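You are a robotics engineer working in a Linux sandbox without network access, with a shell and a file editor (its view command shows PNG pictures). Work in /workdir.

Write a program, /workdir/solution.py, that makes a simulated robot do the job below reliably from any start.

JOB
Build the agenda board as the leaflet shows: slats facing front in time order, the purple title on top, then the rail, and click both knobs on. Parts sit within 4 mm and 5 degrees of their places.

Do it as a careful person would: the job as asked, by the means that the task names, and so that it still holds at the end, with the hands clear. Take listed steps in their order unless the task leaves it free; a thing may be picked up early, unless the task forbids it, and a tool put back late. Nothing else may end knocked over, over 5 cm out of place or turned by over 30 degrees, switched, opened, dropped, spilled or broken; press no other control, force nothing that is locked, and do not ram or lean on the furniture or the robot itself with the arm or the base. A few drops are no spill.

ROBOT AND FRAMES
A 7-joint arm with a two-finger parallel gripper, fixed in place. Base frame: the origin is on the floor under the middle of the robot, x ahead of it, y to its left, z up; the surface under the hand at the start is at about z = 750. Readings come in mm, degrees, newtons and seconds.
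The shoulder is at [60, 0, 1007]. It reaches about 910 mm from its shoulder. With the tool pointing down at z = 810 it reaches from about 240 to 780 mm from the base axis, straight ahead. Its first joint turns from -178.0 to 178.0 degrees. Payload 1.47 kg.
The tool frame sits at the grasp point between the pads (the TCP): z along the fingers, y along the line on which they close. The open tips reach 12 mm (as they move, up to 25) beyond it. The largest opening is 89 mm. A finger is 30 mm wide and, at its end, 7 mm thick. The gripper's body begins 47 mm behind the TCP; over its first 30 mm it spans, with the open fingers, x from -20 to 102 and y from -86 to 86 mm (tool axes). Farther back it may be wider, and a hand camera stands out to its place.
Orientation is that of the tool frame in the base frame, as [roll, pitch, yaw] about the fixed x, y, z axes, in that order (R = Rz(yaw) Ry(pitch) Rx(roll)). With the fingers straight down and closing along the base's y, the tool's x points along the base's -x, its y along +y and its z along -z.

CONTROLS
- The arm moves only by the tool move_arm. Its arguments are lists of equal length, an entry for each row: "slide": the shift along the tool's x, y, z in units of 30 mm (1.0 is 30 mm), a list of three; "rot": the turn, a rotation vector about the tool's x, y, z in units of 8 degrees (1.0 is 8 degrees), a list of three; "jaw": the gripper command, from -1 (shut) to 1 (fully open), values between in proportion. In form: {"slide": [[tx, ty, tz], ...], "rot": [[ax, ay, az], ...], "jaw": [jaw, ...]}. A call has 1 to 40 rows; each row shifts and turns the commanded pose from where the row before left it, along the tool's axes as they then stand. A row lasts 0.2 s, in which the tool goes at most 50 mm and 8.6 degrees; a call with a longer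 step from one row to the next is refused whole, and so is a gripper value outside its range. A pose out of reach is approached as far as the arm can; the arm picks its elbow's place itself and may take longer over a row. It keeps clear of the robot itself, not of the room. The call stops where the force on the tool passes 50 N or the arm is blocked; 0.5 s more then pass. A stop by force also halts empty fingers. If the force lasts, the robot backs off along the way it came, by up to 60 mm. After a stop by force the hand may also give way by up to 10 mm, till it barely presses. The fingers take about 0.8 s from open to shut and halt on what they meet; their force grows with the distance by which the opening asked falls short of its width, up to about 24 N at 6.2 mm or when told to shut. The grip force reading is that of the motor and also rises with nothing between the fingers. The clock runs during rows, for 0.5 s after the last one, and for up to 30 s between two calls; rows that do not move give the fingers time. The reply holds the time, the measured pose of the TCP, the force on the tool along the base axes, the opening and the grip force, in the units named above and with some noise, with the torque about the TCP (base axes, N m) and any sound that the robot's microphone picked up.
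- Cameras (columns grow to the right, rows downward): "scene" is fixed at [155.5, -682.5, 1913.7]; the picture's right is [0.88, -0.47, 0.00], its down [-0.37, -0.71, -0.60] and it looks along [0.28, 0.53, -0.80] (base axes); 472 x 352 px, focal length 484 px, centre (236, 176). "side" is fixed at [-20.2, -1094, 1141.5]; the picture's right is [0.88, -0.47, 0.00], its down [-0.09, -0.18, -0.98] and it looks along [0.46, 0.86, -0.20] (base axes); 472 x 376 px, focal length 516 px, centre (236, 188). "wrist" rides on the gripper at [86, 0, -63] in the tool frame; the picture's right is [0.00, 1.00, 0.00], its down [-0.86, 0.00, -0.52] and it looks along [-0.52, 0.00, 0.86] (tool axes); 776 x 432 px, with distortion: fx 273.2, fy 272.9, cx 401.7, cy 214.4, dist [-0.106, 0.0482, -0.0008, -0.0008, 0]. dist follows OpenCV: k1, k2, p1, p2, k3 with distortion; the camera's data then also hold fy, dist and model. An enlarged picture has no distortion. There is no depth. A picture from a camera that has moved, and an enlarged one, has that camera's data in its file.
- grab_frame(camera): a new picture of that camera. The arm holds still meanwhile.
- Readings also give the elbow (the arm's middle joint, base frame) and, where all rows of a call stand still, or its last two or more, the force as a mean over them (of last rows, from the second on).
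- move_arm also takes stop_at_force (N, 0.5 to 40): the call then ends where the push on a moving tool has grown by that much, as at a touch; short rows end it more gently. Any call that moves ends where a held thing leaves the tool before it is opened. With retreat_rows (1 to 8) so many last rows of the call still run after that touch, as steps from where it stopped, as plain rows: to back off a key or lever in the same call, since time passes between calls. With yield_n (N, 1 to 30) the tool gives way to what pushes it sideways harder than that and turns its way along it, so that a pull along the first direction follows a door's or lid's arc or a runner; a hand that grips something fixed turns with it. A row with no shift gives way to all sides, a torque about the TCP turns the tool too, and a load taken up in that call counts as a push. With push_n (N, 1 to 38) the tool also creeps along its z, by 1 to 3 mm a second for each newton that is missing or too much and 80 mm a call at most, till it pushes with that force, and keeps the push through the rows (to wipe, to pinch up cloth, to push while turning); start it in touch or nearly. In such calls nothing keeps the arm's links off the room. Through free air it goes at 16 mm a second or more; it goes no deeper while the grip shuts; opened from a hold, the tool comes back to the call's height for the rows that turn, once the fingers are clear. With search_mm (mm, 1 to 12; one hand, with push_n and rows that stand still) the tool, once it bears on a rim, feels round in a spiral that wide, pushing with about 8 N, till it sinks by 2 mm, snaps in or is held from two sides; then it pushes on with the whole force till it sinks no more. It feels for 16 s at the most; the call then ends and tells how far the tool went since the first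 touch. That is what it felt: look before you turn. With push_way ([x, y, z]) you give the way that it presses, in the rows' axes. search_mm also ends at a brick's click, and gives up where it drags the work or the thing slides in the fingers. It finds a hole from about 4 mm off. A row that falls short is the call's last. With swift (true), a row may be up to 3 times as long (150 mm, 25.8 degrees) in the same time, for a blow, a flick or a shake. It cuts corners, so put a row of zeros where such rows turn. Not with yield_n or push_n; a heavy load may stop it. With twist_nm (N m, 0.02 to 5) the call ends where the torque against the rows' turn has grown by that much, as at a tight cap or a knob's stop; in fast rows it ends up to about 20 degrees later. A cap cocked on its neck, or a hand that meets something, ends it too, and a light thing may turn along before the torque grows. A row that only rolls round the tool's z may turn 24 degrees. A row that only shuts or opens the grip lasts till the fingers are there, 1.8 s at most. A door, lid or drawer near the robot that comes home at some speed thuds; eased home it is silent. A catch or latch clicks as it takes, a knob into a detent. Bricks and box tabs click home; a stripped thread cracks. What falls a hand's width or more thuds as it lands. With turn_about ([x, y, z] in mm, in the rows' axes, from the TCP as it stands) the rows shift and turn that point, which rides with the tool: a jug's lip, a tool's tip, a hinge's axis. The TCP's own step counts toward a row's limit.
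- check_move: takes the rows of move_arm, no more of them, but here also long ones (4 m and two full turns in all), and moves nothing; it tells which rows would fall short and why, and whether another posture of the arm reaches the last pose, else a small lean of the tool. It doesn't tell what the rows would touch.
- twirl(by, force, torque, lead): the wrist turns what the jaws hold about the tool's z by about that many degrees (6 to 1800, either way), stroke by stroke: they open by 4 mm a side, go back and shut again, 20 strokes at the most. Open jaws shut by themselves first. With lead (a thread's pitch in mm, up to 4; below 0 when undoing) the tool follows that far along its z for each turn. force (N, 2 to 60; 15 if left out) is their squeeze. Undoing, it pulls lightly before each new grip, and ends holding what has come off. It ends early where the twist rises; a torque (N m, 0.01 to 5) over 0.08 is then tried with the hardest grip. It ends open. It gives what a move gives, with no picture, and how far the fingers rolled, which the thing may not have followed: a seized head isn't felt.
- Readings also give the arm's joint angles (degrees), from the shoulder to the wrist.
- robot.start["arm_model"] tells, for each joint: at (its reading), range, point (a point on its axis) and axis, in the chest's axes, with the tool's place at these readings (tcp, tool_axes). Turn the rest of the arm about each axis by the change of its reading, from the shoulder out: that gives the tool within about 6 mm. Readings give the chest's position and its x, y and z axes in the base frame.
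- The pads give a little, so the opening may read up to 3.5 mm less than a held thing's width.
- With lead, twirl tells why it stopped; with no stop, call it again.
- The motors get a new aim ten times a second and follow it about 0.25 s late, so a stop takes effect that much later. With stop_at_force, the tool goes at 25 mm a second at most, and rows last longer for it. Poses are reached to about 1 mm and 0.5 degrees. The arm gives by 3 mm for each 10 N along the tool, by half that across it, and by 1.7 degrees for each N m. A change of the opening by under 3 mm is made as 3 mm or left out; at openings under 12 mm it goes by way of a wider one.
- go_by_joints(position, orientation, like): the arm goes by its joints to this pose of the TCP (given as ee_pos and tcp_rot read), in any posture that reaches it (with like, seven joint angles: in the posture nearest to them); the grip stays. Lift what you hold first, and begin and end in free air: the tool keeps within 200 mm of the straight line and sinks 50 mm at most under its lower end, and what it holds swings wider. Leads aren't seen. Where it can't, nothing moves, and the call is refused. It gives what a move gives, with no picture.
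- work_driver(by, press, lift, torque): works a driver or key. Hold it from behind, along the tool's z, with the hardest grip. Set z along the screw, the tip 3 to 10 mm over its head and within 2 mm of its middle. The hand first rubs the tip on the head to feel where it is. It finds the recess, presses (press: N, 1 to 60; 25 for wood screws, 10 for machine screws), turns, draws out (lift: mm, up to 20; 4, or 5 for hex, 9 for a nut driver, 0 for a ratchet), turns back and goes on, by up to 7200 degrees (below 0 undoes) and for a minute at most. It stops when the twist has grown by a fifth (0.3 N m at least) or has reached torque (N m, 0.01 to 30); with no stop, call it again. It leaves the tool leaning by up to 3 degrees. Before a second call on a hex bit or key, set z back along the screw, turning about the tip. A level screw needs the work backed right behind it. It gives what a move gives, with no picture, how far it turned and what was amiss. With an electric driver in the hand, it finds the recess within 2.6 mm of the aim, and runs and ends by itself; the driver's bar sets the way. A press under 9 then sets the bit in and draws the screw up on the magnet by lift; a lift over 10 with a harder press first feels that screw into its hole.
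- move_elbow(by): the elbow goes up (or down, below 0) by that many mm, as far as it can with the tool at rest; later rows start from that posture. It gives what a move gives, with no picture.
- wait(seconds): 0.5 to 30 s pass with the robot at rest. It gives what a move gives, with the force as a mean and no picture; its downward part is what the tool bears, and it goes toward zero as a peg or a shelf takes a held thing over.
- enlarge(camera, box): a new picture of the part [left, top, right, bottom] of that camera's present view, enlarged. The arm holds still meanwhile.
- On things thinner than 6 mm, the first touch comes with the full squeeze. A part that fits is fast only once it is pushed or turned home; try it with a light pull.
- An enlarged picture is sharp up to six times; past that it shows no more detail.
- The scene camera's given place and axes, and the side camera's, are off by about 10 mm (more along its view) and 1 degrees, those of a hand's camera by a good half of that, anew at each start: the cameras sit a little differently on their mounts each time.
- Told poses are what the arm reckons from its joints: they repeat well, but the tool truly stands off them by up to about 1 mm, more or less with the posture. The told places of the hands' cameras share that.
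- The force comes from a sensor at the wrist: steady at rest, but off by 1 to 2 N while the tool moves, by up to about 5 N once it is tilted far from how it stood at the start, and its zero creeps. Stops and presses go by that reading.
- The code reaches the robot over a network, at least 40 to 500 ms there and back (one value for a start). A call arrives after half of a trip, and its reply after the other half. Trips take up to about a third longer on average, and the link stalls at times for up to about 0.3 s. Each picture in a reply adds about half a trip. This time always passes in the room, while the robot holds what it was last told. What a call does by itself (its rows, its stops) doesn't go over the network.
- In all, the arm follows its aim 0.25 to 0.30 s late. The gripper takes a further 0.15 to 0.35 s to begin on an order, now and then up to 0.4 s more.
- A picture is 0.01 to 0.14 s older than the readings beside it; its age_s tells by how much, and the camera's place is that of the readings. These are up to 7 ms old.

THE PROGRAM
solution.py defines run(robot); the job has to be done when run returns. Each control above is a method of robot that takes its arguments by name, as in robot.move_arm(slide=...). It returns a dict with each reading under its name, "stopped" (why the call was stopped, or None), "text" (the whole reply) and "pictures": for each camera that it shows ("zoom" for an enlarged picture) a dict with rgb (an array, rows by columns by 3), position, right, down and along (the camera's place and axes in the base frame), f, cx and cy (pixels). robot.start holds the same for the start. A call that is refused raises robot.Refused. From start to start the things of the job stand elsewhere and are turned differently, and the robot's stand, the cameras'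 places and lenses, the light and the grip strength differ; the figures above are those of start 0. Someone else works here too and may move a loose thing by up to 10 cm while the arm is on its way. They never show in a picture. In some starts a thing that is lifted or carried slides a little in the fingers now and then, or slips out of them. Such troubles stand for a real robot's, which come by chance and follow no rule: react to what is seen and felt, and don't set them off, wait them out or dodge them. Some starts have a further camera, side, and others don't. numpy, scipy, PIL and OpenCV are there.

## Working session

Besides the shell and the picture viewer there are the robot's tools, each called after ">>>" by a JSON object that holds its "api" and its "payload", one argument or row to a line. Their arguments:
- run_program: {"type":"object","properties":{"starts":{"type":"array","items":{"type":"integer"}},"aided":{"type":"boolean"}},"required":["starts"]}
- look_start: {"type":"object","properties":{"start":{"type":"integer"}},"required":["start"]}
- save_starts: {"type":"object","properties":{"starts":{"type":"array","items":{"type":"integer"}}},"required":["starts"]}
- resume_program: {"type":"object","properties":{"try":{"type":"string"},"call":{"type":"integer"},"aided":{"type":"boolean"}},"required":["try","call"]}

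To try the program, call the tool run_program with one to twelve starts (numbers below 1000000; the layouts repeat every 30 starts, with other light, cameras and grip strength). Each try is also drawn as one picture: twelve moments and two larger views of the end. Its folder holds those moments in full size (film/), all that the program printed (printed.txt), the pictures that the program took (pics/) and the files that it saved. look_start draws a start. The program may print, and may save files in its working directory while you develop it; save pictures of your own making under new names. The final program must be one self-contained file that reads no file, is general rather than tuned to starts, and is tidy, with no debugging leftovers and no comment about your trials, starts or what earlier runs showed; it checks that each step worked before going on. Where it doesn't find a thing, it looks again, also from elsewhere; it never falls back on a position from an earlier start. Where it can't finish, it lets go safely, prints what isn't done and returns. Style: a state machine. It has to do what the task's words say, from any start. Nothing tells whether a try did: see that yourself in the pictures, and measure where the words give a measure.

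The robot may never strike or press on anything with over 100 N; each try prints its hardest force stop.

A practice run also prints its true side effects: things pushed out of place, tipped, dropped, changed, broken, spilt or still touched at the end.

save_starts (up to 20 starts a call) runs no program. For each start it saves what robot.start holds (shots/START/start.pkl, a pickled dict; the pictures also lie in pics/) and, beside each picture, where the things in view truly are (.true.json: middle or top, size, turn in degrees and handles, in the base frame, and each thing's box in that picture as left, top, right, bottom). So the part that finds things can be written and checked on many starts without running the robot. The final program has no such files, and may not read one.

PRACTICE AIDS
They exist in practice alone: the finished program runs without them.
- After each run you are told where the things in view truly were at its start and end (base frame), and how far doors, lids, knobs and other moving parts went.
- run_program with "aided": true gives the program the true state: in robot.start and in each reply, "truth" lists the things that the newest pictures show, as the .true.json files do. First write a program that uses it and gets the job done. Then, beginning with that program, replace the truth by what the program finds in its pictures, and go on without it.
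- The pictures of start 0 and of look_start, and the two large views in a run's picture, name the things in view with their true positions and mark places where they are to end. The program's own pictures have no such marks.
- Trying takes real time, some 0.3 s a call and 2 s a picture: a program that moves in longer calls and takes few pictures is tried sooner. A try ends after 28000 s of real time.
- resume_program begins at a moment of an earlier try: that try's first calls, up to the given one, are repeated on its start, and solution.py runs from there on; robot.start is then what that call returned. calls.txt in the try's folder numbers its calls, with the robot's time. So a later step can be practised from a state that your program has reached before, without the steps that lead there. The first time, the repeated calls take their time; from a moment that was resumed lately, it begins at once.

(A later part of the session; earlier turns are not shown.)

>>> {"api": "run_program", "payload": {
  "starts": [226,227,229,230,231,232,233,234,235,236,237,238]
}}

```text
start 226: the program ran to its end; ended at 640 s after 346 calls; force stops 0; side effects: none; picture: runs/051_start226/film.png
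truly, at the start (base frame, mm): agenda plinth middle [481.0, -1.0, 768.0], turned 4.0 degrees; grooved post middle [709.0, -272.0, 864.0], turned -129.0 degrees; grooved post middle [671.0, -319.0, 864.0], turned 51.0 degrees; blue slat middle [608.0, 244.0, 768.0], turned -103.0 degrees; teal slat middle [707.0, 220.0, 768.0], turned -103.0 degrees; green slat middle [542.0, 259.0, 768.0], turned -103.0 degrees; yellow slat middle [641.0, 236.0, 768.0], turned -103.0 degrees; orange slat middle [508.0, 267.0, 768.0], turned -103.0 degrees; red slat middle [674.0, 228.0, 768.0], turned -103.0 degrees; purple slat middle [575.0, 251.0, 768.0], turned -103.0 degrees; top rail middle [407.0, -289.0, 768.0], turned -119.0 degrees; black knob middle [657.0, -425.0, 763.0], turned -45.0 degrees; black knob middle [557.0, -431.0, 763.0], turned 103.0 degrees; rail rest middle [407.0, -289.0, 757.0], turned -119.0 degrees
truly, at the end (base frame, mm): agenda plinth middle [481.0, -1.0, 768.0], turned 4.0 degrees; grooved post middle [375.0, -9.0, 866.0], turned 4.0 degrees; grooved post middle [587.0, 7.0, 866.0], turned -176.0 degrees; blue slat middle [480.0, 0.0, 798.0], turned 4.0 degrees; teal slat middle [482.0, -1.0, 822.0], turned 4.0 degrees; green slat middle [482.0, 0.0, 846.0], turned 4.0 degrees; yellow slat middle [482.0, -1.0, 870.0], turned 4.0 degrees; orange slat middle [482.0, -1.0, 894.0], turned 4.0 degrees; red slat middle [481.0, -1.0, 918.0], turned 4.0 degrees; purple slat middle [481.0, 0.0, 942.0], turned 4.0 degrees; top rail middle [480.0, -1.0, 959.0], turned 4.0 degrees; black knob middle [591.0, 7.0, 976.0], turned -11.0 degrees; black knob middle [371.0, -9.0, 976.0], turned 153.0 degrees; rail rest middle [407.0, -289.0, 757.0], turned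 -119.0 degrees
The agenda board is built.

start 227: the program ran to its end; ended at 535 s after 327 calls; force stops 0; side effects: none; picture: runs/051_start227/film.png
truly, at the start (base frame, mm): agenda plinth middle [503.0, 157.0, 768.0], turned -172.0 degrees; grooved post middle [613.0, -106.0, 864.0], turned -91.0 degrees; grooved post middle [612.0, -166.0, 864.0], turned 89.0 degrees; blue slat middle [600.0, 416.0, 768.0], turned -55.0 degrees; teal slat middle [684.0, 474.0, 768.0], turned -55.0 degrees; green slat middle [544.0, 377.0, 768.0], turned -55.0 degrees; yellow slat middle [628.0, 436.0, 768.0], turned -55.0 degrees; orange slat middle [517.0, 358.0, 768.0], turned -55.0 degrees; red slat middle [656.0, 455.0, 768.0], turned -55.0 degrees; purple slat middle [572.0, 397.0, 768.0], turned -55.0 degrees; top rail middle [518.0, -88.0, 768.0], turned -81.0 degrees; black knob middle [677.0, -75.0, 763.0], turned 79.0 degrees; black knob middle [684.0, -228.0, 763.0], turned 26.0 degrees; rail rest middle [518.0, -88.0, 757.0], turned -81.0 degrees
truly, at the end (base frame, mm): agenda plinth middle [503.0, 157.0, 768.0], turned -172.0 degrees; grooved post middle [398.0, 142.0, 866.0], turned 8.0 degrees; grooved post middle [608.0, 172.0, 866.0], turned -172.0 degrees; blue slat middle [504.0, 157.0, 798.0], turned -172.0 degrees; teal slat middle [503.0, 157.0, 822.0], turned -172.0 degrees; green slat middle [504.0, 157.0, 846.0], turned -172.0 degrees; yellow slat middle [503.0, 157.0, 870.0], turned -172.0 degrees; orange slat middle [503.0, 157.0, 894.0], turned -172.0 degrees; red slat middle [504.0, 157.0, 918.0], turned -172.0 degrees; purple slat middle [504.0, 157.0, 942.0], turned -172.0 degrees; top rail middle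 [502.0, 157.0, 959.0], turned 8.0 degrees; black knob middle [394.0, 142.0, 976.0], turned 88.0 degrees; black knob middle [612.0, 173.0, 976.0], turned 49.0 degrees
The agenda board is built.

start 229: the program ran to its end; ended at 622 s after 332 calls; force stops 0; side effects: none; picture: runs/051_start229/film.png
truly, at the start (base frame, mm): agenda plinth middle [545.0, 36.0, 768.0], turned -5.0 degrees; grooved post middle [739.0, -172.0, 864.0], turned -118.0 degrees; grooved post middle [710.0, -225.0, 864.0], turned 62.0 degrees; blue slat middle [549.0, 307.0, 768.0], turned -107.0 degrees; teal slat middle [646.0, 277.0, 768.0], turned -107.0 degrees; green slat middle [484.0, 327.0, 768.0], turned -107.0 degrees; yellow slat middle [581.0, 297.0, 768.0], turned -107.0 degrees; orange slat middle [451.0, 337.0, 768.0], turned -107.0 degrees; red slat middle [614.0, 287.0, 768.0], turned -107.0 degrees; purple slat middle [516.0, 317.0, 768.0], turned -107.0 degrees; top rail middle [514.0, -294.0, 768.0], turned -64.0 degrees; black knob middle [614.0, -249.0, 763.0], turned 21.0 degrees; black knob middle [780.0, -349.0, 763.0], turned 60.0 degrees; rail rest middle [514.0, -294.0, 757.0], turned -64.0 degrees; red plug middle [598.0, -485.0, 756.0], turned -90.0 degrees
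truly, at the end (base frame, mm): agenda plinth middle [545.0, 36.0, 768.0], turned -5.0 degrees; grooved post middle [440.0, 46.0, 866.0], turned -5.0 degrees; grooved post middle [651.0, 26.0, 866.0], turned 175.0 degrees; blue slat middle [545.0, 36.0, 798.0], turned -5.0 degrees; teal slat middle [545.0, 36.0, 822.0], turned -5.0 degrees; green slat middle [546.0, 36.0, 846.0], turned -5.0 degrees; yellow slat middle [546.0, 36.0, 870.0], turned -5.0 degrees; orange slat middle [546.0, 36.0, 894.0], turned -5.0 degrees; red slat middle [546.0, 36.0, 918.0], turned -5.0 degrees; purple slat middle [546.0, 36.0, 942.0], turned -5.0 degrees; top rail middle [544.0, 36.0, 959.0], turned -5.0 degrees; black knob middle [436.0, 46.0, 976.0], turned 45.0 degrees; black knob middle [655.0, 26.0, 976.0], turned 84.0 degrees; rail rest middle [514.0, -294.0, 757.0], turned -64.0 degrees
The agenda board is built.

start 230: the program ran to its end; ended at 1318 s after 593 calls; force stops 0; side effects: none; picture: runs/051_start230/film.png
truly, at the start (base frame, mm): agenda plinth middle [619.0, 56.0, 768.0], turned 1.0 degrees; grooved post middle [691.0, -66.0, 864.0], turned -87.0 degrees; grooved post middle [695.0, -126.0, 864.0], turned 93.0 degrees; blue slat middle [642.0, 276.0, 768.0], turned -109.0 degrees; teal slat middle [738.0, 242.0, 768.0], turned -109.0 degrees; green slat middle [578.0, 298.0, 768.0], turned -109.0 degrees; yellow slat middle [674.0, 264.0, 768.0], turned -109.0 degrees; orange slat middle [545.0, 309.0, 768.0], turned -109.0 degrees; red slat middle [706.0, 253.0, 768.0], turned -109.0 degrees; purple slat middle [610.0, 287.0, 768.0], turned -109.0 degrees; top rail middle [545.0, -191.0, 768.0], turned -96.0 degrees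; black knob middle [765.0, -96.0, 763.0], turned 53.0 degrees; black knob middle [732.0, -248.0, 763.0], turned 62.0 degrees; slat rack middle [642.0, 276.0, 757.0], turned -109.0 degrees
truly, at the end (base frame, mm): agenda plinth middle [619.0, 56.0, 768.0], turned 1.0 degrees; grooved post middle [513.0, 55.0, 866.0], turned 1.0 degrees; grooved post middle [725.0, 57.0, 866.0], turned -179.0 degrees; blue slat middle [619.0, 56.0, 798.0], turned 1.0 degrees; teal slat middle [619.0, 56.0, 822.0], turned 1.0 degrees; green slat middle [619.0, 56.0, 846.0], turned 1.0 degrees; yellow slat middle [619.0, 56.0, 870.0], turned 1.0 degrees; orange slat middle [619.0, 56.0, 894.0], turned 1.0 degrees; red slat middle [619.0, 55.0, 918.0], turned 1.0 degrees; purple slat middle [619.0, 56.0, 942.0], turned 1.0 degrees; top rail middle [618.0, 55.0, 959.0], turned 0.0 degrees; black knob middle [729.0, 57.0, 976.0], turned 54.0 degrees; black knob middle [508.0, 55.0, 976.0], turned 79.0 degrees; rail rest middle [545.0, -191.0, 757.0], turned -96.0 degrees; post block middle [693.0, -96.0, 768.0], turned -87.0 degrees
CARRY: the arm was stopped on its way
FIND: the yellow was not found
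PICK: the hand did not get to the yellow
PICK: the hand did not get to the yellow
FIND: the yellow was not found
FIND: the yellow was not found
CARRY: the arm was stopped on its way
CARRY: the arm was stopped on its way
The agenda board is built.

start 231: the program ran to its end; ended at 665 s after 356 calls; force stops 0; side effects: none; picture: runs/051_start231/film.png
truly, at the start (base frame, mm): agenda plinth middle [677.0, 113.0, 768.0], turned 165.0 degrees; grooved post middle [709.0, -90.0, 864.0], turned -111.0 degrees; grooved post middle [688.0, -146.0, 864.0], turned 69.0 degrees; blue slat middle [589.0, 363.0, 768.0], turned -96.0 degrees; teal slat middle [690.0, 352.0, 768.0], turned -96.0 degrees; green slat middle [521.0, 371.0, 768.0], turned -96.0 degrees; yellow slat middle [623.0, 359.0, 768.0], turned -96.0 degrees; orange slat middle [488.0, 374.0, 768.0], turned -96.0 degrees; red slat middle [657.0, 356.0, 768.0], turned -96.0 degrees; purple slat middle [555.0, 367.0, 768.0], turned -96.0 degrees; top rail middle [533.0, -108.0, 768.0], turned -120.0 degrees; black knob middle [797.0, -216.0, 763.0], turned -35.0 degrees; black knob middle [724.0, -296.0, 763.0], turned 26.0 degrees; slat rack middle [589.0, 363.0, 757.0], turned -96.0 degrees
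truly, at the end (base frame, mm): agenda plinth middle [677.0, 113.0, 768.0], turned 165.0 degrees; grooved post middle [780.0, 86.0, 866.0], turned 165.0 degrees; grooved post middle [575.0, 140.0, 866.0], turned -15.0 degrees; blue slat middle [677.0, 113.0, 798.0], turned 165.0 degrees; teal slat middle [678.0, 113.0, 822.0], turned 165.0 degrees; green slat middle [677.0, 113.0, 846.0], turned 165.0 degrees; yellow slat middle [677.0, 113.0, 870.0], turned 165.0 degrees; orange slat middle [678.0, 113.0, 894.0], turned 165.0 degrees; red slat middle [678.0, 113.0, 918.0], turned 165.0 degrees; purple slat middle [677.0, 113.0, 942.0], turned 165.0 degrees; top rail middle [676.0, 113.0, 959.0], turned 165.0 degrees; black knob middle [784.0, 85.0, 976.0], turned -20.0 degrees; black knob middle [571.0, 141.0, 976.0], turned 41.0 degrees; slat rack middle [591.0, 363.0, 757.0], turned -96.0 degrees; rail rest middle [533.0, -108.0, 757.0], turned -120.0 degrees
SET_DOWN: the purple slipped out
The agenda board is built.

start 232: the program ran to its end; ended at 580 s after 335 calls; force stops 0; side effects: none; picture: runs/051_start232/film.png
truly, at the start (base frame, mm): agenda plinth middle [519.0, 154.0, 768.0], turned -8.0 degrees; grooved post middle [730.0, -67.0, 864.0], turned -54.0 degrees; grooved post middle [765.0, -116.0, 864.0], turned 126.0 degrees; blue slat middle [509.0, 392.0, 768.0], turned -126.0 degrees; teal slat middle [592.0, 332.0, 768.0], turned -126.0 degrees; green slat middle [454.0, 432.0, 768.0], turned -126.0 degrees; yellow slat middle [537.0, 372.0, 768.0], turned -126.0 degrees; orange slat middle [426.0, 452.0, 768.0], turned -126.0 degrees; red slat middle [564.0, 352.0, 768.0], turned -126.0 degrees; purple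 slat middle [481.0, 412.0, 768.0], turned -126.0 degrees; top rail middle [557.0, -78.0, 768.0], turned -91.0 degrees; black knob middle [617.0, -205.0, 763.0], turned 88.0 degrees; black knob middle [662.0, -216.0, 763.0], turned -179.0 degrees; slat rack middle [509.0, 392.0, 757.0], turned -126.0 degrees
truly, at the end (base frame, mm): agenda plinth middle [519.0, 154.0, 768.0], turned -8.0 degrees; grooved post middle [414.0, 169.0, 866.0], turned -8.0 degrees; grooved post middle [624.0, 139.0, 866.0], turned 171.0 degrees; blue slat middle [518.0, 154.0, 798.0], turned -8.0 degrees; teal slat middle [519.0, 154.0, 822.0], turned -8.0 degrees; green slat middle [520.0, 154.0, 846.0], turned -8.0 degrees; yellow slat middle [519.0, 154.0, 870.0], turned -8.0 degrees; orange slat middle [520.0, 154.0, 894.0], turned -8.0 degrees; red slat middle [520.0, 154.0, 918.0], turned -8.0 degrees; purple slat middle [520.0, 154.0, 942.0], turned -8.0 degrees; top rail middle [518.0, 154.0, 959.0], turned -8.0 degrees; black knob middle [409.0, 170.0, 976.0], turned 94.0 degrees; black knob middle [628.0, 138.0, 976.0], turned -173.0 degrees; rail rest middle [557.0, -78.0, 757.0], turned -91.0 degrees; slat rack middle [507.0, 394.0, 757.0], turned -126.0 degrees
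The agenda board is built.

start 233: the program ran to its end; ended at 599 s after 322 calls; force stops 0; side effects: none; picture: runs/051_start233/film.png
truly, at the start (base frame, mm): agenda plinth middle [545.0, 135.0, 768.0], turned 147.0 degrees; grooved post middle [653.0, -46.0, 864.0], turned -121.0 degrees; grooved post middle [622.0, -98.0, 864.0], turned 59.0 degrees; blue slat middle [521.0, 437.0, 768.0], turned -93.0 degrees; teal slat middle [623.0, 432.0, 768.0], turned -93.0 degrees; green slat middle [454.0, 441.0, 768.0], turned -93.0 degrees; yellow slat middle [555.0, 436.0, 768.0], turned -93.0 degrees; orange slat middle [420.0, 442.0, 768.0], turned -93.0 degrees; red slat middle [589.0, 434.0, 768.0], turned -93.0 degrees; purple slat middle [488.0, 439.0, 768.0], turned -93.0 degrees; top rail middle [510.0, -189.0, 768.0], turned -84.0 degrees; black knob middle [621.0, -215.0, 763.0], turned 104.0 degrees; black knob middle [580.0, -266.0, 763.0], turned 171.0 degrees; rail rest middle [510.0, -189.0, 757.0], turned -84.0 degrees; post block middle [637.0, -72.0, 768.0], turned -121.0 degrees; red plug middle [598.0, -385.0, 756.0], turned -90.0 degrees
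truly, at the end (base frame, mm): agenda plinth middle [545.0, 135.0, 768.0], turned 147.0 degrees; grooved post middle [634.0, 76.0, 866.0], turned 146.0 degrees; grooved post middle [456.0, 194.0, 866.0], turned -33.0 degrees; blue slat middle [545.0, 135.0, 798.0], turned 146.0 degrees; teal slat middle [546.0, 135.0, 822.0], turned 147.0 degrees; green slat middle [545.0, 135.0, 846.0], turned 147.0 degrees; yellow slat middle [545.0, 135.0, 870.0], turned 147.0 degrees; orange slat middle [545.0, 135.0, 894.0], turned 147.0 degrees; red slat middle [545.0, 135.0, 918.0], turned 146.0 degrees; purple slat middle [545.0, 136.0, 942.0], turned 147.0 degrees; top rail middle [545.0, 135.0, 959.0], turned -33.0 degrees; black knob middle [638.0, 74.0, 976.0], turned 85.0 degrees; black knob middle [452.0, 196.0, 976.0], turned 169.0 degrees; slat rack middle [522.0, 437.0, 757.0], turned -93.0 degrees
The agenda board is built.

start 234: the program ran to its end; ended at 557 s after 333 calls; force stops 0; side effects: none; picture: runs/051_start234/film.png
truly, at the start (base frame, mm): agenda plinth middle [443.0, 36.0, 768.0], turned -108.0 degrees; grooved post middle [621.0, -41.0, 864.0], turned -61.0 degrees; grooved post middle [651.0, -94.0, 864.0], turned 119.0 degrees; blue slat middle [482.0, 328.0, 768.0], turned -94.0 degrees; teal slat middle [584.0, 321.0, 768.0], turned -94.0 degrees; green slat middle [414.0, 333.0, 768.0], turned -94.0 degrees; yellow slat middle [516.0, 326.0, 768.0], turned -94.0 degrees; orange slat middle [380.0, 336.0, 768.0], turned -94.0 degrees; red slat middle [550.0, 323.0, 768.0], turned -94.0 degrees; purple slat middle [448.0, 331.0, 768.0], turned -94.0 degrees; top rail middle [477.0, -298.0, 768.0],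 turned -77.0 degrees; black knob middle [610.0, -276.0, 763.0], turned 85.0 degrees; black knob middle [615.0, -326.0, 763.0], turned 119.0 degrees; post block middle [636.0, -68.0, 768.0], turned -61.0 degrees; agenda board leaflet middle [867.0, 107.0, 883.0], turned -93.0 degrees; rail rest middle [477.0, -298.0, 757.0], turned -77.0 degrees
truly, at the end (base frame, mm): agenda plinth middle [443.0, 36.0, 768.0], turned -108.0 degrees; grooved post middle [410.0, -65.0, 866.0], turned 72.0 degrees; grooved post middle [474.0, 137.0, 866.0], turned -107.0 degrees; blue slat middle [442.0, 35.0, 798.0], turned -107.0 degrees; teal slat middle [443.0, 36.0, 822.0], turned -108.0 degrees; green slat middle [442.0, 37.0, 846.0], turned -108.0 degrees; yellow slat middle [443.0, 35.0, 870.0], turned -107.0 degrees; orange slat middle [442.0, 37.0, 894.0], turned -108.0 degrees; red slat middle [442.0, 36.0, 918.0], turned -108.0 degrees; purple slat middle [443.0, 36.0, 942.0], turned -107.0 degrees; top rail middle [442.0, 36.0, 959.0], turned 72.0 degrees; black knob middle [476.0, 141.0, 976.0], turned -128.0 degrees; black knob middle [409.0, -69.0, 976.0], turned -138.0 degrees; post block middle [636.0, -68.0, 768.0], turned -61.0 degrees; rail rest middle [477.0, -298.0, 757.0], turned -77.0 degrees
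The agenda board is built.

start 235: the program ran to its end; ended at 665 s after 333 calls; force stops 0; side effects: none; picture: runs/051_start235/film.png
truly, at the start (base frame, mm): agenda plinth middle [475.0, 178.0, 768.0], turned 152.0 degrees; grooved post middle [674.0, -88.0, 864.0], turned -122.0 degrees; grooved post middle [642.0, -138.0, 864.0], turned 58.0 degrees; blue slat middle [592.0, 418.0, 768.0], turned -87.0 degrees; teal slat middle [694.0, 423.0, 768.0], turned -87.0 degrees; green slat middle [524.0, 414.0, 768.0], turned -87.0 degrees; yellow slat middle [626.0, 419.0, 768.0], turned -87.0 degrees; orange slat middle [490.0, 413.0, 768.0], turned -87.0 degrees; red slat middle [660.0, 421.0, 768.0], turned -87.0 degrees; purple slat middle [558.0, 416.0, 768.0], turned -87.0 degrees; top rail middle [489.0, -109.0, 768.0], turned -106.0 degrees; black knob middle [565.0, -161.0, 763.0], turned -90.0 degrees; black knob middle [605.0, -207.0, 763.0], turned 89.0 degrees; slat rack middle [592.0, 418.0, 757.0], turned -87.0 degrees
truly, at the end (base frame, mm): agenda plinth middle [475.0, 178.0, 768.0], turned 152.0 degrees; grooved post middle [569.0, 128.0, 866.0], turned 152.0 degrees; grooved post middle [382.0, 228.0, 866.0], turned -28.0 degrees; blue slat middle [475.0, 179.0, 798.0], turned 152.0 degrees; teal slat middle [475.0, 178.0, 822.0], turned 152.0 degrees; green slat middle [475.0, 179.0, 846.0], turned 152.0 degrees; yellow slat middle [475.0, 178.0, 870.0], turned 152.0 degrees; orange slat middle [475.0, 178.0, 894.0], turned 152.0 degrees; red slat middle [475.0, 178.0, 918.0], turned 152.0 degrees; purple slat middle [476.0, 178.0, 942.0], turned 152.0 degrees; top rail middle [475.0, 178.0, 959.0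], turned 152.0 degrees; black knob middle [573.0, 126.0, 976.0], turned -103.0 degrees; black knob middle [378.0, 230.0, 976.0], turned 76.0 degrees; slat rack middle [591.0, 417.0, 757.0], turned -87.0 degrees
The agenda board is built.

start 236: the program ran to its end; ended at 573 s after 318 calls; force stops 0; side effects: none; picture: runs/051_start236/film.png
truly, at the start (base frame, mm): agenda plinth middle [566.0, 76.0, 768.0], turned 151.0 degrees; grooved post middle [648.0, -136.0, 864.0], turned -113.0 degrees; grooved post middle [625.0, -191.0, 864.0], turned 67.0 degrees; blue slat middle [562.0, 329.0, 768.0], turned -79.0 degrees; teal slat middle [662.0, 349.0, 768.0], turned -79.0 degrees; green slat middle [495.0, 316.0, 768.0], turned -79.0 degrees; yellow slat middle [595.0, 336.0, 768.0], turned -79.0 degrees; orange slat middle [462.0, 309.0, 768.0], turned -79.0 degrees; red slat middle [629.0, 342.0, 768.0], turned -79.0 degrees; purple slat middle [529.0, 322.0, 768.0], turned -79.0 degrees; top rail middle [419.0, -217.0, 768.0], turned -73.0 degrees; black knob middle [773.0, -251.0, 763.0], turned 106.0 degrees; black knob middle [561.0, -303.0, 763.0], turned 89.0 degrees; rail rest middle [419.0, -217.0, 757.0], turned -73.0 degrees; post block middle [637.0, -163.0, 768.0], turned -113.0 degrees; slat rack middle [562.0, 329.0, 757.0], turned -79.0 degrees
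truly, at the end (base frame, mm): agenda plinth middle [566.0, 76.0, 768.0], turned 151.0 degrees; grooved post middle [658.0, 24.0, 866.0], turned 150.0 degrees; grooved post middle [473.0, 128.0, 866.0], turned -29.0 degrees; blue slat middle [565.0, 77.0, 798.0], turned 151.0 degrees; teal slat middle [567.0, 76.0, 822.0], turned 151.0 degrees; green slat middle [566.0, 76.0, 846.0], turned 151.0 degrees; yellow slat middle [567.0, 76.0, 870.0], turned 151.0 degrees; orange slat middle [566.0, 76.0, 894.0], turned 151.0 degrees; red slat middle [567.0, 76.0, 918.0], turned 151.0 degrees; purple slat middle [566.0, 76.0, 942.0], turned 151.0 degrees; top rail middle [565.0, 77.0, 959.0], turned -29.0 degrees; black knob middle [470.0, 130.0, 976.0], turned 91.0 degrees; black knob middle [662.0, 22.0, 976.0], turned 89.0 degrees; slat rack middle [563.0, 329.0, 757.0], turned -79.0 degrees
The agenda board is built.

start 237: the program ran to its end; ended at 666 s after 369 calls; force stops 0; side effects: none; picture: runs/051_start237/film.png
truly, at the start (base frame, mm): agenda plinth middle [555.0, 60.0, 768.0], turned -8.0 degrees; grooved post middle [743.0, -77.0, 864.0], turned -56.0 degrees; grooved post middle [777.0, -127.0, 864.0], turned 124.0 degrees; blue slat middle [544.0, 285.0, 768.0], turned -66.0 degrees; teal slat middle [638.0, 325.0, 768.0], turned -66.0 degrees; green slat middle [482.0, 258.0, 768.0], turned -66.0 degrees; yellow slat middle [576.0, 298.0, 768.0], turned -66.0 degrees; orange slat middle [451.0, 244.0, 768.0], turned -66.0 degrees; red slat middle [607.0, 312.0, 768.0], turned -66.0 degrees; purple slat middle [513.0, 271.0, 768.0], turned -66.0 degrees; top rail middle [404.0, -160.0, 768.0], turned -69.0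 degrees; black knob middle [589.0, -232.0, 763.0], turned 115.0 degrees; black knob middle [645.0, -232.0, 763.0], turned -170.0 degrees; slat rack middle [544.0, 285.0, 757.0], turned -66.0 degrees
truly, at the end (base frame, mm): agenda plinth middle [555.0, 60.0, 768.0], turned -8.0 degrees; grooved post middle [450.0, 75.0, 866.0], turned -8.0 degrees; grooved post middle [659.0, 45.0, 866.0], turned 172.0 degrees; blue slat middle [554.0, 60.0, 798.0], turned -8.0 degrees; teal slat middle [555.0, 60.0, 822.0], turned -8.0 degrees; green slat middle [555.0, 60.0, 846.0], turned -8.0 degrees; yellow slat middle [555.0, 60.0, 870.0], turned -8.0 degrees; orange slat middle [555.0, 60.0, 894.0], turned -8.0 degrees; red slat middle [555.0, 60.0, 918.0], turned -8.0 degrees; purple slat middle [555.0, 60.0, 942.0], turned -9.0 degrees; top rail middle [554.0, 61.0, 959.0], turned -8.0 degrees; black knob middle [663.0, 44.0, 976.0], turned 137.0 degrees; black knob middle [446.0, 76.0, 976.0], turned -116.0 degrees; rail rest middle [404.0, -160.0, 757.0], turned -69.0 degrees; slat rack middle [542.0, 284.0, 757.0], turned -66.0 degrees
GAUGE: the red slipped out
PICK: the knob is no longer there
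FIND: the knob was not found
The agenda board is built.

start 238: the program ran to its end; ended at 601 s after 349 calls; force stops 0; side effects: none; picture: runs/051_start238/film.png
truly, at the start (base frame, mm): agenda plinth middle [577.0, -17.0, 768.0], turned -169.0 degrees; grooved post middle [798.0, -166.0, 864.0], turned -93.0 degrees; grooved post middle [795.0, -226.0, 864.0], turned 87.0 degrees; blue slat middle [643.0, 214.0, 768.0], turned -78.0 degrees; teal slat middle [742.0, 235.0, 768.0], turned -78.0 degrees; green slat middle [576.0, 200.0, 768.0], turned -78.0 degrees; yellow slat middle [676.0, 221.0, 768.0], turned -78.0 degrees; orange slat middle [543.0, 193.0, 768.0], turned -78.0 degrees; red slat middle [709.0, 228.0, 768.0], turned -78.0 degrees; purple slat middle [609.0, 207.0, 768.0], turned -78.0 degrees; top rail middle [502.0, -345.0, 768.0], turned -71.0 degrees; black knob middle [695.0, -432.0, 763.0], turned 57.0 degrees; black knob middle [621.0, -395.0, 763.0], turned -61.0 degrees; rail rest middle [502.0, -345.0, 757.0], turned -71.0 degrees
truly, at the end (base frame, mm): agenda plinth middle [577.0, -17.0, 768.0], turned -169.0 degrees; grooved post middle [681.0, 3.0, 866.0], turned -169.0 degrees; grooved post middle [473.0, -38.0, 866.0], turned 11.0 degrees; blue slat middle [578.0, -17.0, 798.0], turned -169.0 degrees; teal slat middle [578.0, -17.0, 822.0], turned -169.0 degrees; green slat middle [577.0, -17.0, 846.0], turned -169.0 degrees; yellow slat middle [578.0, -17.0, 870.0], turned -169.0 degrees; orange slat middle [577.0, -17.0, 894.0], turned -169.0 degrees; red slat middle [578.0, -17.0, 918.0], turned -169.0 degrees; purple slat middle [578.0, -17.0, 942.0], turned -169.0 degrees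; top rail middle [576.0, -17.0, 959.0], turned 11.0 degrees; black knob middle [685.0, 4.0, 976.0], turned 98.0 degrees; black knob middle [469.0, -39.0, 976.0], turned -17.0 degrees; slat rack middle [644.0, 214.0, 757.0], turned -78.0 degrees
GAUGE: the blue slipped out
The agenda board is built.
```

```bash
cd /workdir; ls runs/051_start230 | head; cat runs/051_start230/printed.txt | head -30; head -5 runs/051_start230/calls.txt | cut -c1-300; grep -n -i -E "stop|slip|thud|left|leant|block" runs/051_start230/calls.txt | cut -c1-260 | head -40
```

```text
calls.txt
film
film.png
pics
printed.txt
solution.py
CARRY: the arm was stopped on its way
FIND: the yellow was not found
PICK: the hand did not get to the yellow
PICK: the hand did not get to the yellow
FIND: the yellow was not found
FIND: the yellow was not found
CARRY: the arm was stopped on its way
CARRY: the arm was stopped on its way
The agenda board is built.
1 1.6 s move_arm
2 5.7 s go_by_joints
3 7.4 s go_by_joints
4 8.5 s move_arm
5 8.8 s grab_frame
```

View /workdir/runs/051_start230/film.png

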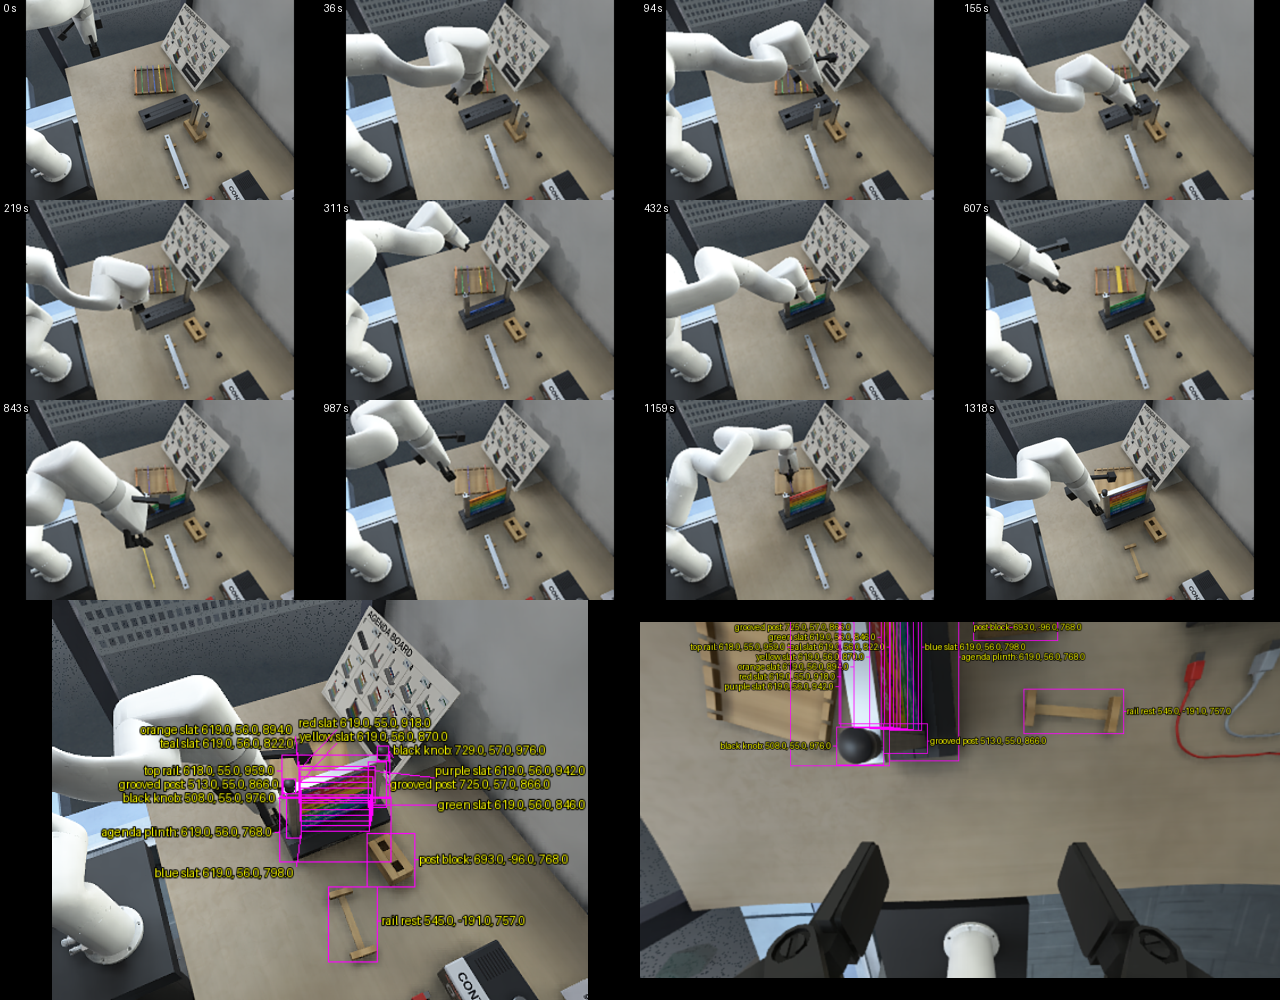

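```bash
cd /workdir; ls runs/051_start230/film; ls runs/051_start230/pics | wc -l; ls runs/051_start230/pics | grep png | tr '\n' ' '; echo; awk '$2>830' runs/051_start230/calls.txt | awk '{printf "%s:%s:%s ", $1,$2,$4}' | sed 's/move_arm/m/g; s/enlarge/E/g; s/grab_frame/G/g' | fold -w 200; cat dev/mont.py
```

```text
00_0s.png
01_36s.png
02_94s.png
03_155s.png
04_219s.png
05_311s.png
06_432s.png
07_607s.png
08_843s.png
09_987s.png
10_1159s.png
11_1318s.png
388
000_scene.png 000_side.png 000_wrist.png 006_wrist.png 009_wrist.png 012_zoom.png 015_zoom.png 017_zoom.png 021_zoom.png 024_zoom.png 026_zoom.png 030_zoom.png 036_zoom.png 037_zoom.png 046_wrist.png 049_wrist.png 051_wrist.png 054_zoom.png 056_zoom.png 059_zoom.png 061_zoom.png 062_wrist.png 064_wrist.png 067_zoom.png 072_zoom.png 073_zoom.png 076_zoom.png 077_zoom.png 082_zoom.png 083_zoom.png 088_zoom.png 089_zoom.png 090_wrist.png 094_zoom.png 099_zoom.png 100_zoom.png 102_zoom.png 104_zoom.png 110_zoom.png 111_zoom.png 119_zoom.png 120_zoom.png 122_zoom.png 123_zoom.png 125_zoom.png 126_zoom.png 128_zoom.png 132_zoom.png 136_zoom.png 140_zoom.png 153_zoom.png 154_zoom.png 156_zoom.png 160_zoom.png 164_zoom.png 168_zoom.png 175_zoom.png 180_zoom.png 184_zoom.png 188_zoom.png 201_zoom.png 202_zoom.png 204_zoom.png 207_zoom.png 212_zoom.png 215_zoom.png 226_zoom.png 227_zoom.png 229_zoom.png 232_zoom.png 237_zoom.png 248_zoom.png 251_zoom.png 253_zoom.png 255_wrist.png 258_wrist.png 260_wrist.png 262_wrist.png 265_zoom.png 267_zoom.png 269_zoom.png 272_zoom.png 277_zoom.png 280_zoom.png 283_zoom.png 288_zoom.png 290_zoom.png 292_zoom.png 294_wrist.png 297_wrist.png 299_zoom.png 301_zoom.png 303_zoom.png 305_zoom.png 307_wrist.png 310_wrist.png 312_wrist.png 314_zoom.png 316_zoom.png 317_wrist.png 318_wrist.png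 329_wrist.png 331_wrist.png 334_wrist.png 337_wrist.png 339_zoom.png 341_zoom.png 342_wrist.png 347_zoom.png 353_zoom.png 356_zoom.png 363_zoom.png 364_zoom.png 366_zoom.png 367_zoom.png 368_wrist.png 372_zoom.png 376_zoom.png 381_zoom.png 391_zoom.png 393_zoom.png 394_wrist.png 397_zoom.png 401_zoom.png 408_wrist.png 410_wrist.png 412_zoom.png 414_zoom.png 416_zoom.png 418_zoom.png 419_wrist.png 423_zoom.png 427_zoom.png 430_zoom.png 442_zoom.png 443_zoom.png 446_zoom.png 449_zoom.png 453_zoom.png 456_zoom.png 467_zoom.png 468_zoom.png 474_zoom.png 477_zoom.png 481_zoom.png 484_zoom.png 492_zoom.png 495_zoom.png 499_zoom.png 503_zoom.png 514_zoom.png 515_zoom.png 517_zoom.png 520_zoom.png 524_zoom.png 532_wrist.png 534_wrist.png 536_wrist.png 538_zoom.png 540_zoom.png 542_zoom.png 544_zoom.png 545_wrist.png 548_zoom.png 553_zoom.png 556_zoom.png 566_zoom.png 567_zoom.png 569_zoom.png 570_zoom.png 572_zoom.png 575_zoom.png 579_zoom.png 580_zoom.png 583_zoom.png 584_zoom.png 588_zoom.png 589_zoom.png 595_zoom.png 596_zoom.png 598_zoom.png 599_wrist.png 602_zoom.png 606_zoom.png 609_zoom.png 620_zoom.png 621_zoom.png 623_zoom.png 624_wrist.png 627_zoom.png 632_zoom.png 635_zoom.png 646_zoom.png 647_zoom.png 
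354:830.9:m 355:833.2:m 356:833.6:E 357:835.9:m 358:837.6:m 359:838.9:m 360:840.8:m 361:843.1:m 362:843.4:G 363:847.8:m 364:848.1:G 365:860.6:m 366:861.0:E 367:864.1:m 368:864.6:E 369:874.8:m 370:875.
1:E 371:877.5:m 372:877.8:E 373:888.7:G 374:892.4:m 375:896.0:m 376:896.3:E 377:899.0:m 378:900.9:m 379:903.2:m 380:903.6:E 381:907.4:m 382:908.7:m 383:909.0:E 384:910.8:m 385:912.1:m 386:913.5:m 387:
915.4:m 388:916.7:m 389:920.0:m 390:924.5:m 391:926.0:m 392:928.3:m 393:930.6:m 394:932.3:m 395:932.7:E 396:933.2:E 397:936.7:m 398:937.1:E 399:939.6:m 400:944.6:m 401:944.9:E 402:947.6:m 403:949.3:m 
404:951.6:m 405:951.9:E 406:955.9:m 407:957.3:m 408:957.7:E 409:959.4:m 410:961.3:m 411:962.6:m 412:965.9:m 413:969.4:m 414:970.9:m 415:972.9:m 416:974.9:m 417:976.5:m 418:978.1:move_elbow 419:978.5:E
 420:979.0:E 421:981.4:m 422:982.7:move_elbow 423:987.5:go_by_joints 424:989.8:m 425:990.3:E 426:993.1:m 427:996.2:m 428:996.6:E 429:1000.2:m 430:1001.7:m 431:1004.0:m 432:1004.4:E 433:1007.0:m 434:10
09.3:m 435:1009.6:E 436:1011.5:m 437:1014.2:m 438:1015.7:m 439:1017.0:m 440:1019.1:m 441:1021.5:m 442:1023.0:move_elbow 443:1023.3:E 444:1026.2:m 445:1031.9:m 446:1032.2:E 447:1035.0:m 448:1036.7:m 44
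9:1039.0:m 450:1039.3:E 451:1043.0:m 452:1044.3:m 453:1044.7:E 454:1046.6:m 455:1047.9:m 456:1049.8:m 457:1051.1:m 458:1054.4:m 459:1057.2:m 460:1058.9:m 461:1060.6:m 462:1063.1:m 463:1065.6:m 464:106
5.9:E 465:1066.5:E 466:1070.6:m 467:1070.9:E 468:1073.7:m 469:1079.4:m 470:1079.8:E 471:1082.7:m 472:1084.4:m 473:1086.7:m 474:1087.0:E 475:1089.1:m 476:1090.9:m 477:1092.2:m 478:1094.5:m 479:1095.8:m
 480:1099.7:m 481:1100.0:G 482:1103.1:m 483:1103.5:G 484:1107.4:m 485:1107.7:G 486:1116.3:m 487:1116.7:E 488:1119.8:m 489:1120.2:E 490:1129.3:m 491:1129.6:E 492:1132.8:m 493:1133.2:E 494:1144.4:G 495:
1149.9:m 496:1154.4:m 497:1154.8:E 498:1157.5:m 499:1159.3:m 500:1161.6:m 501:1161.9:E 502:1165.7:m 503:1167.1:m 504:1167.5:E 505:1169.2:m 506:1171.3:m 507:1172.5:m 508:1175.8:m 509:1177.3:m 510:1178.
9:m 511:1180.4:m 512:1182.5:m 513:1184.2:m 514:1184.6:E 515:1185.2:E 516:1186.6:m 517:1187.0:E 518:1187.5:E 519:1189.7:m 520:1190.0:E 521:1192.9:m 522:1196.0:m 523:1196.3:E 524:1199.1:m 525:1200.8:m 5
26:1203.1:m 527:1203.4:E 528:1203.9:E 529:1207.8:m 530:1209.0:m 531:1209.3:E 532:1209.9:E 533:1211.3:m 534:1213.8:m 535:1215.7:m 536:1216.0:E 537:1216.6:E 538:1218.3:m 539:1219.6:m 540:1221.5:m 541:12
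23.4:m 542:1223.8:E 543:1224.3:E 544:1226.4:m 545:1226.8:E 546:1227.5:G 547:1232.3:m 548:1235.4:m 549:1235.7:E 550:1239.9:m 551:1242.0:m 552:1244.9:m 553:1245.2:E 554:1248.0:m 555:1250.4:m 556:1250.8:
E 557:1254.6:m 558:1255.9:m 559:1257.7:m 560:1261.3:m 561:1262.8:m 562:1264.1:m 563:1265.8:m 564:1267.5:m 565:1269.0:m 566:1270.1:m 567:1270.4:E 568:1271.0:E 569:1273.2:m 570:1273.6:E 571:1274.3:G 572
:1279.1:m 573:1281.7:m 574:1282.0:E 575:1285.5:m 576:1287.8:m 577:1290.6:m 578:1290.9:E 579:1295.8:m 580:1297.2:m 581:1297.6:E 582:1300.8:m 583:1302.0:m 584:1303.8:m 585:1306.8:m 586:1309.3:m 587:1310
.6:m 588:1312.6:m 589:1314.3:m 590:1315.8:m 591:1317.0:m 592:1317.4:E 593:1317.9:E # mont.py run n n n ... : montage of a run's own pictures
import sys,glob,cv2,numpy as np
ims=[]
for n in sys.argv[2:]:
    f=glob.glob(f'/workdir/runs/{sys.argv[1]}/pics/{int(n):03d}_*.png')[0]
    im=cv2.resize(cv2.imread(f),(388,218),interpolation=cv2.INTER_AREA); cv2.putText(im,n,(4,14),0,.5,(0,255,255)); ims.append(im)
while len(ims)%4: ims.append(ims[0]*0)
cv2.imwrite('../tmp/a.png',np.vstack([np.hstack(ims[i:i+4]) for i in range(0,len(ims),4)]))
```

```bash
cd /workdir/dev; python3 mont.py 051_start230 515 517 520 524 532 534 536 538 540 542 544 545 548 553 556 566 567 569 570 572 575 579 580 583 584 588 589 595
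```

```text
(no output)
```

View /workdir/tmp/a.png

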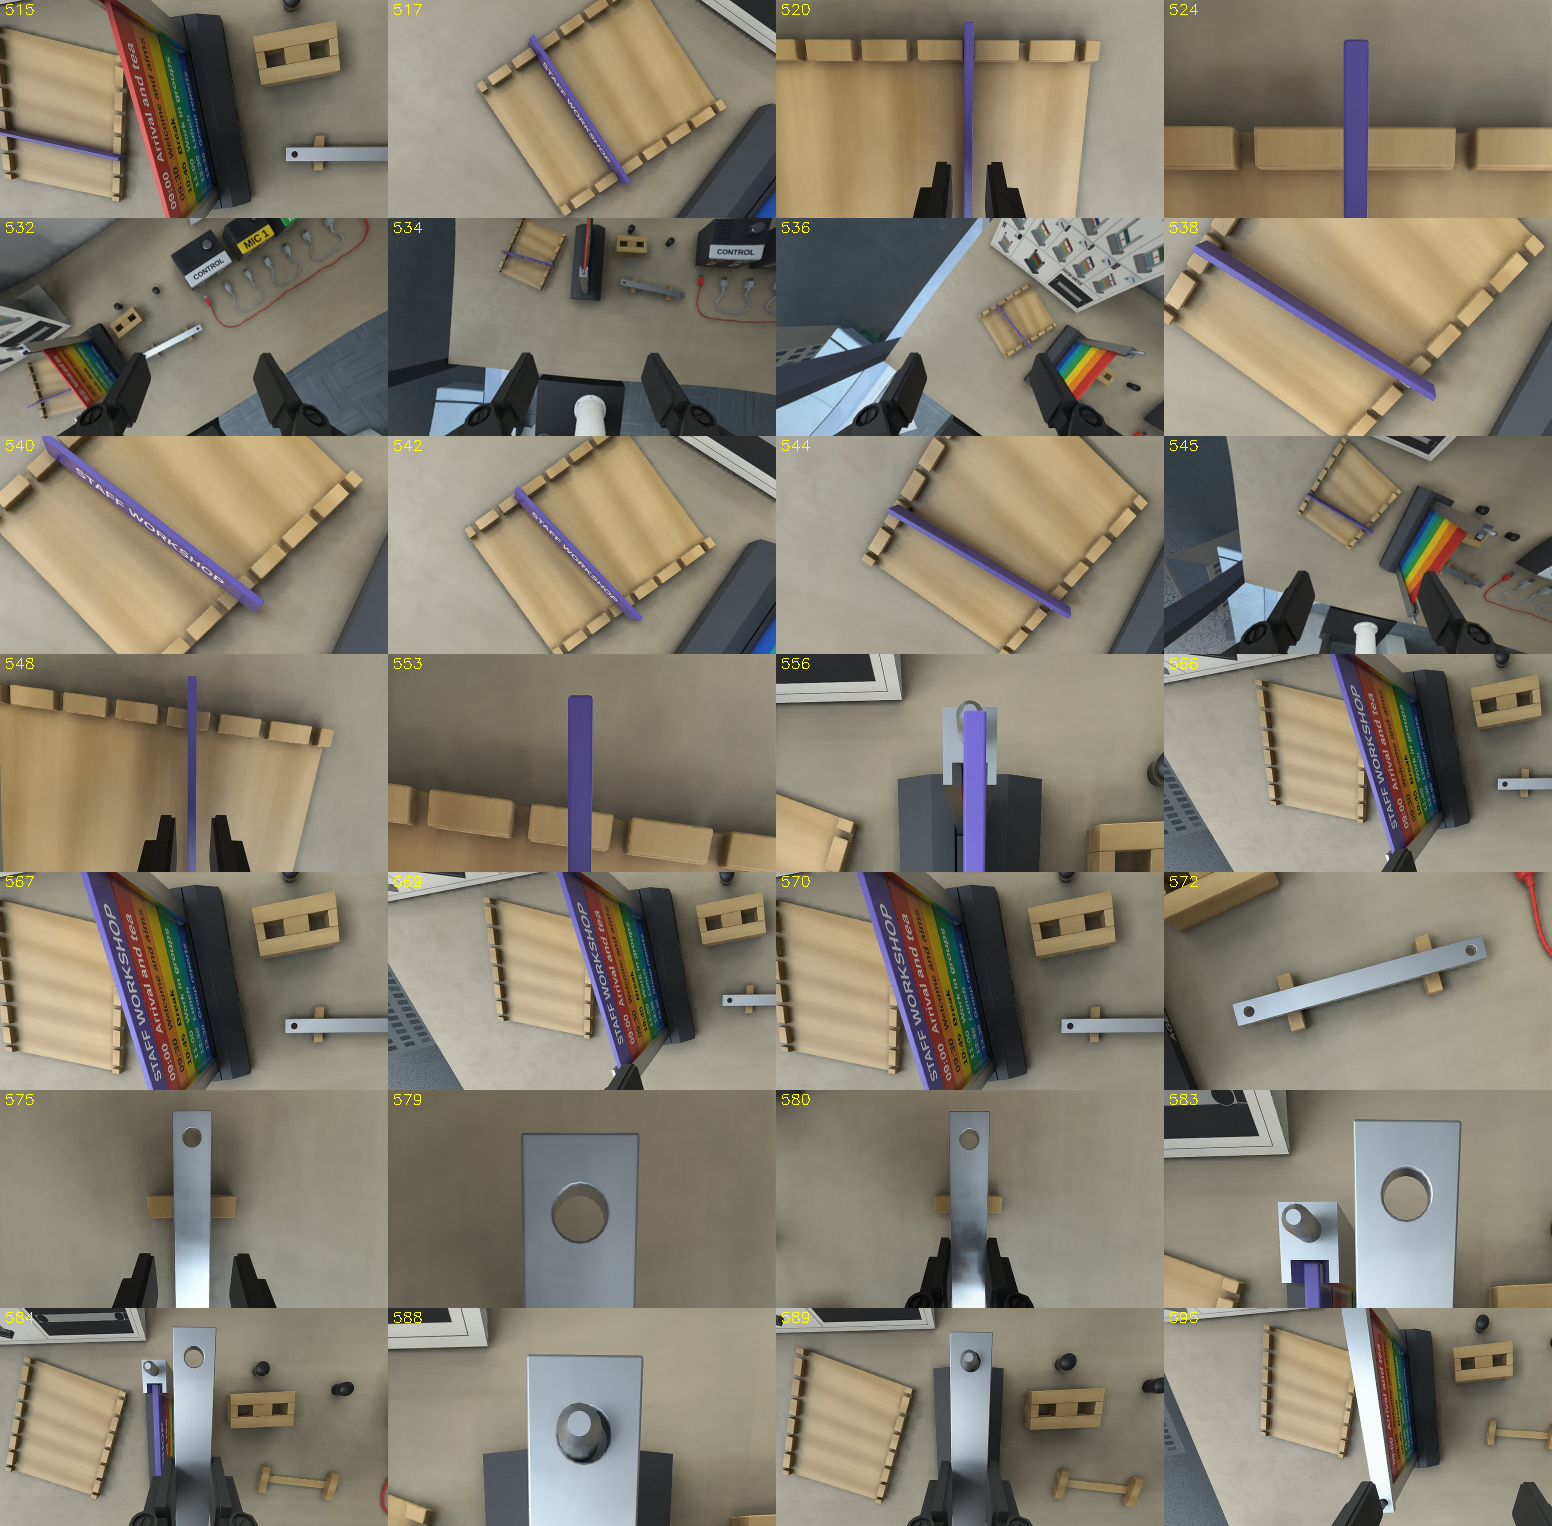

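```bash
cd /workdir/dev; python3 mont.py 051_start230 227 229 232 237 248 251 253 255 265 267 277 280 347 353 356 363 372 376 381 391 397 401 408 410 412 414 423 427 430 442 446 449
```

```text
(no output)
```

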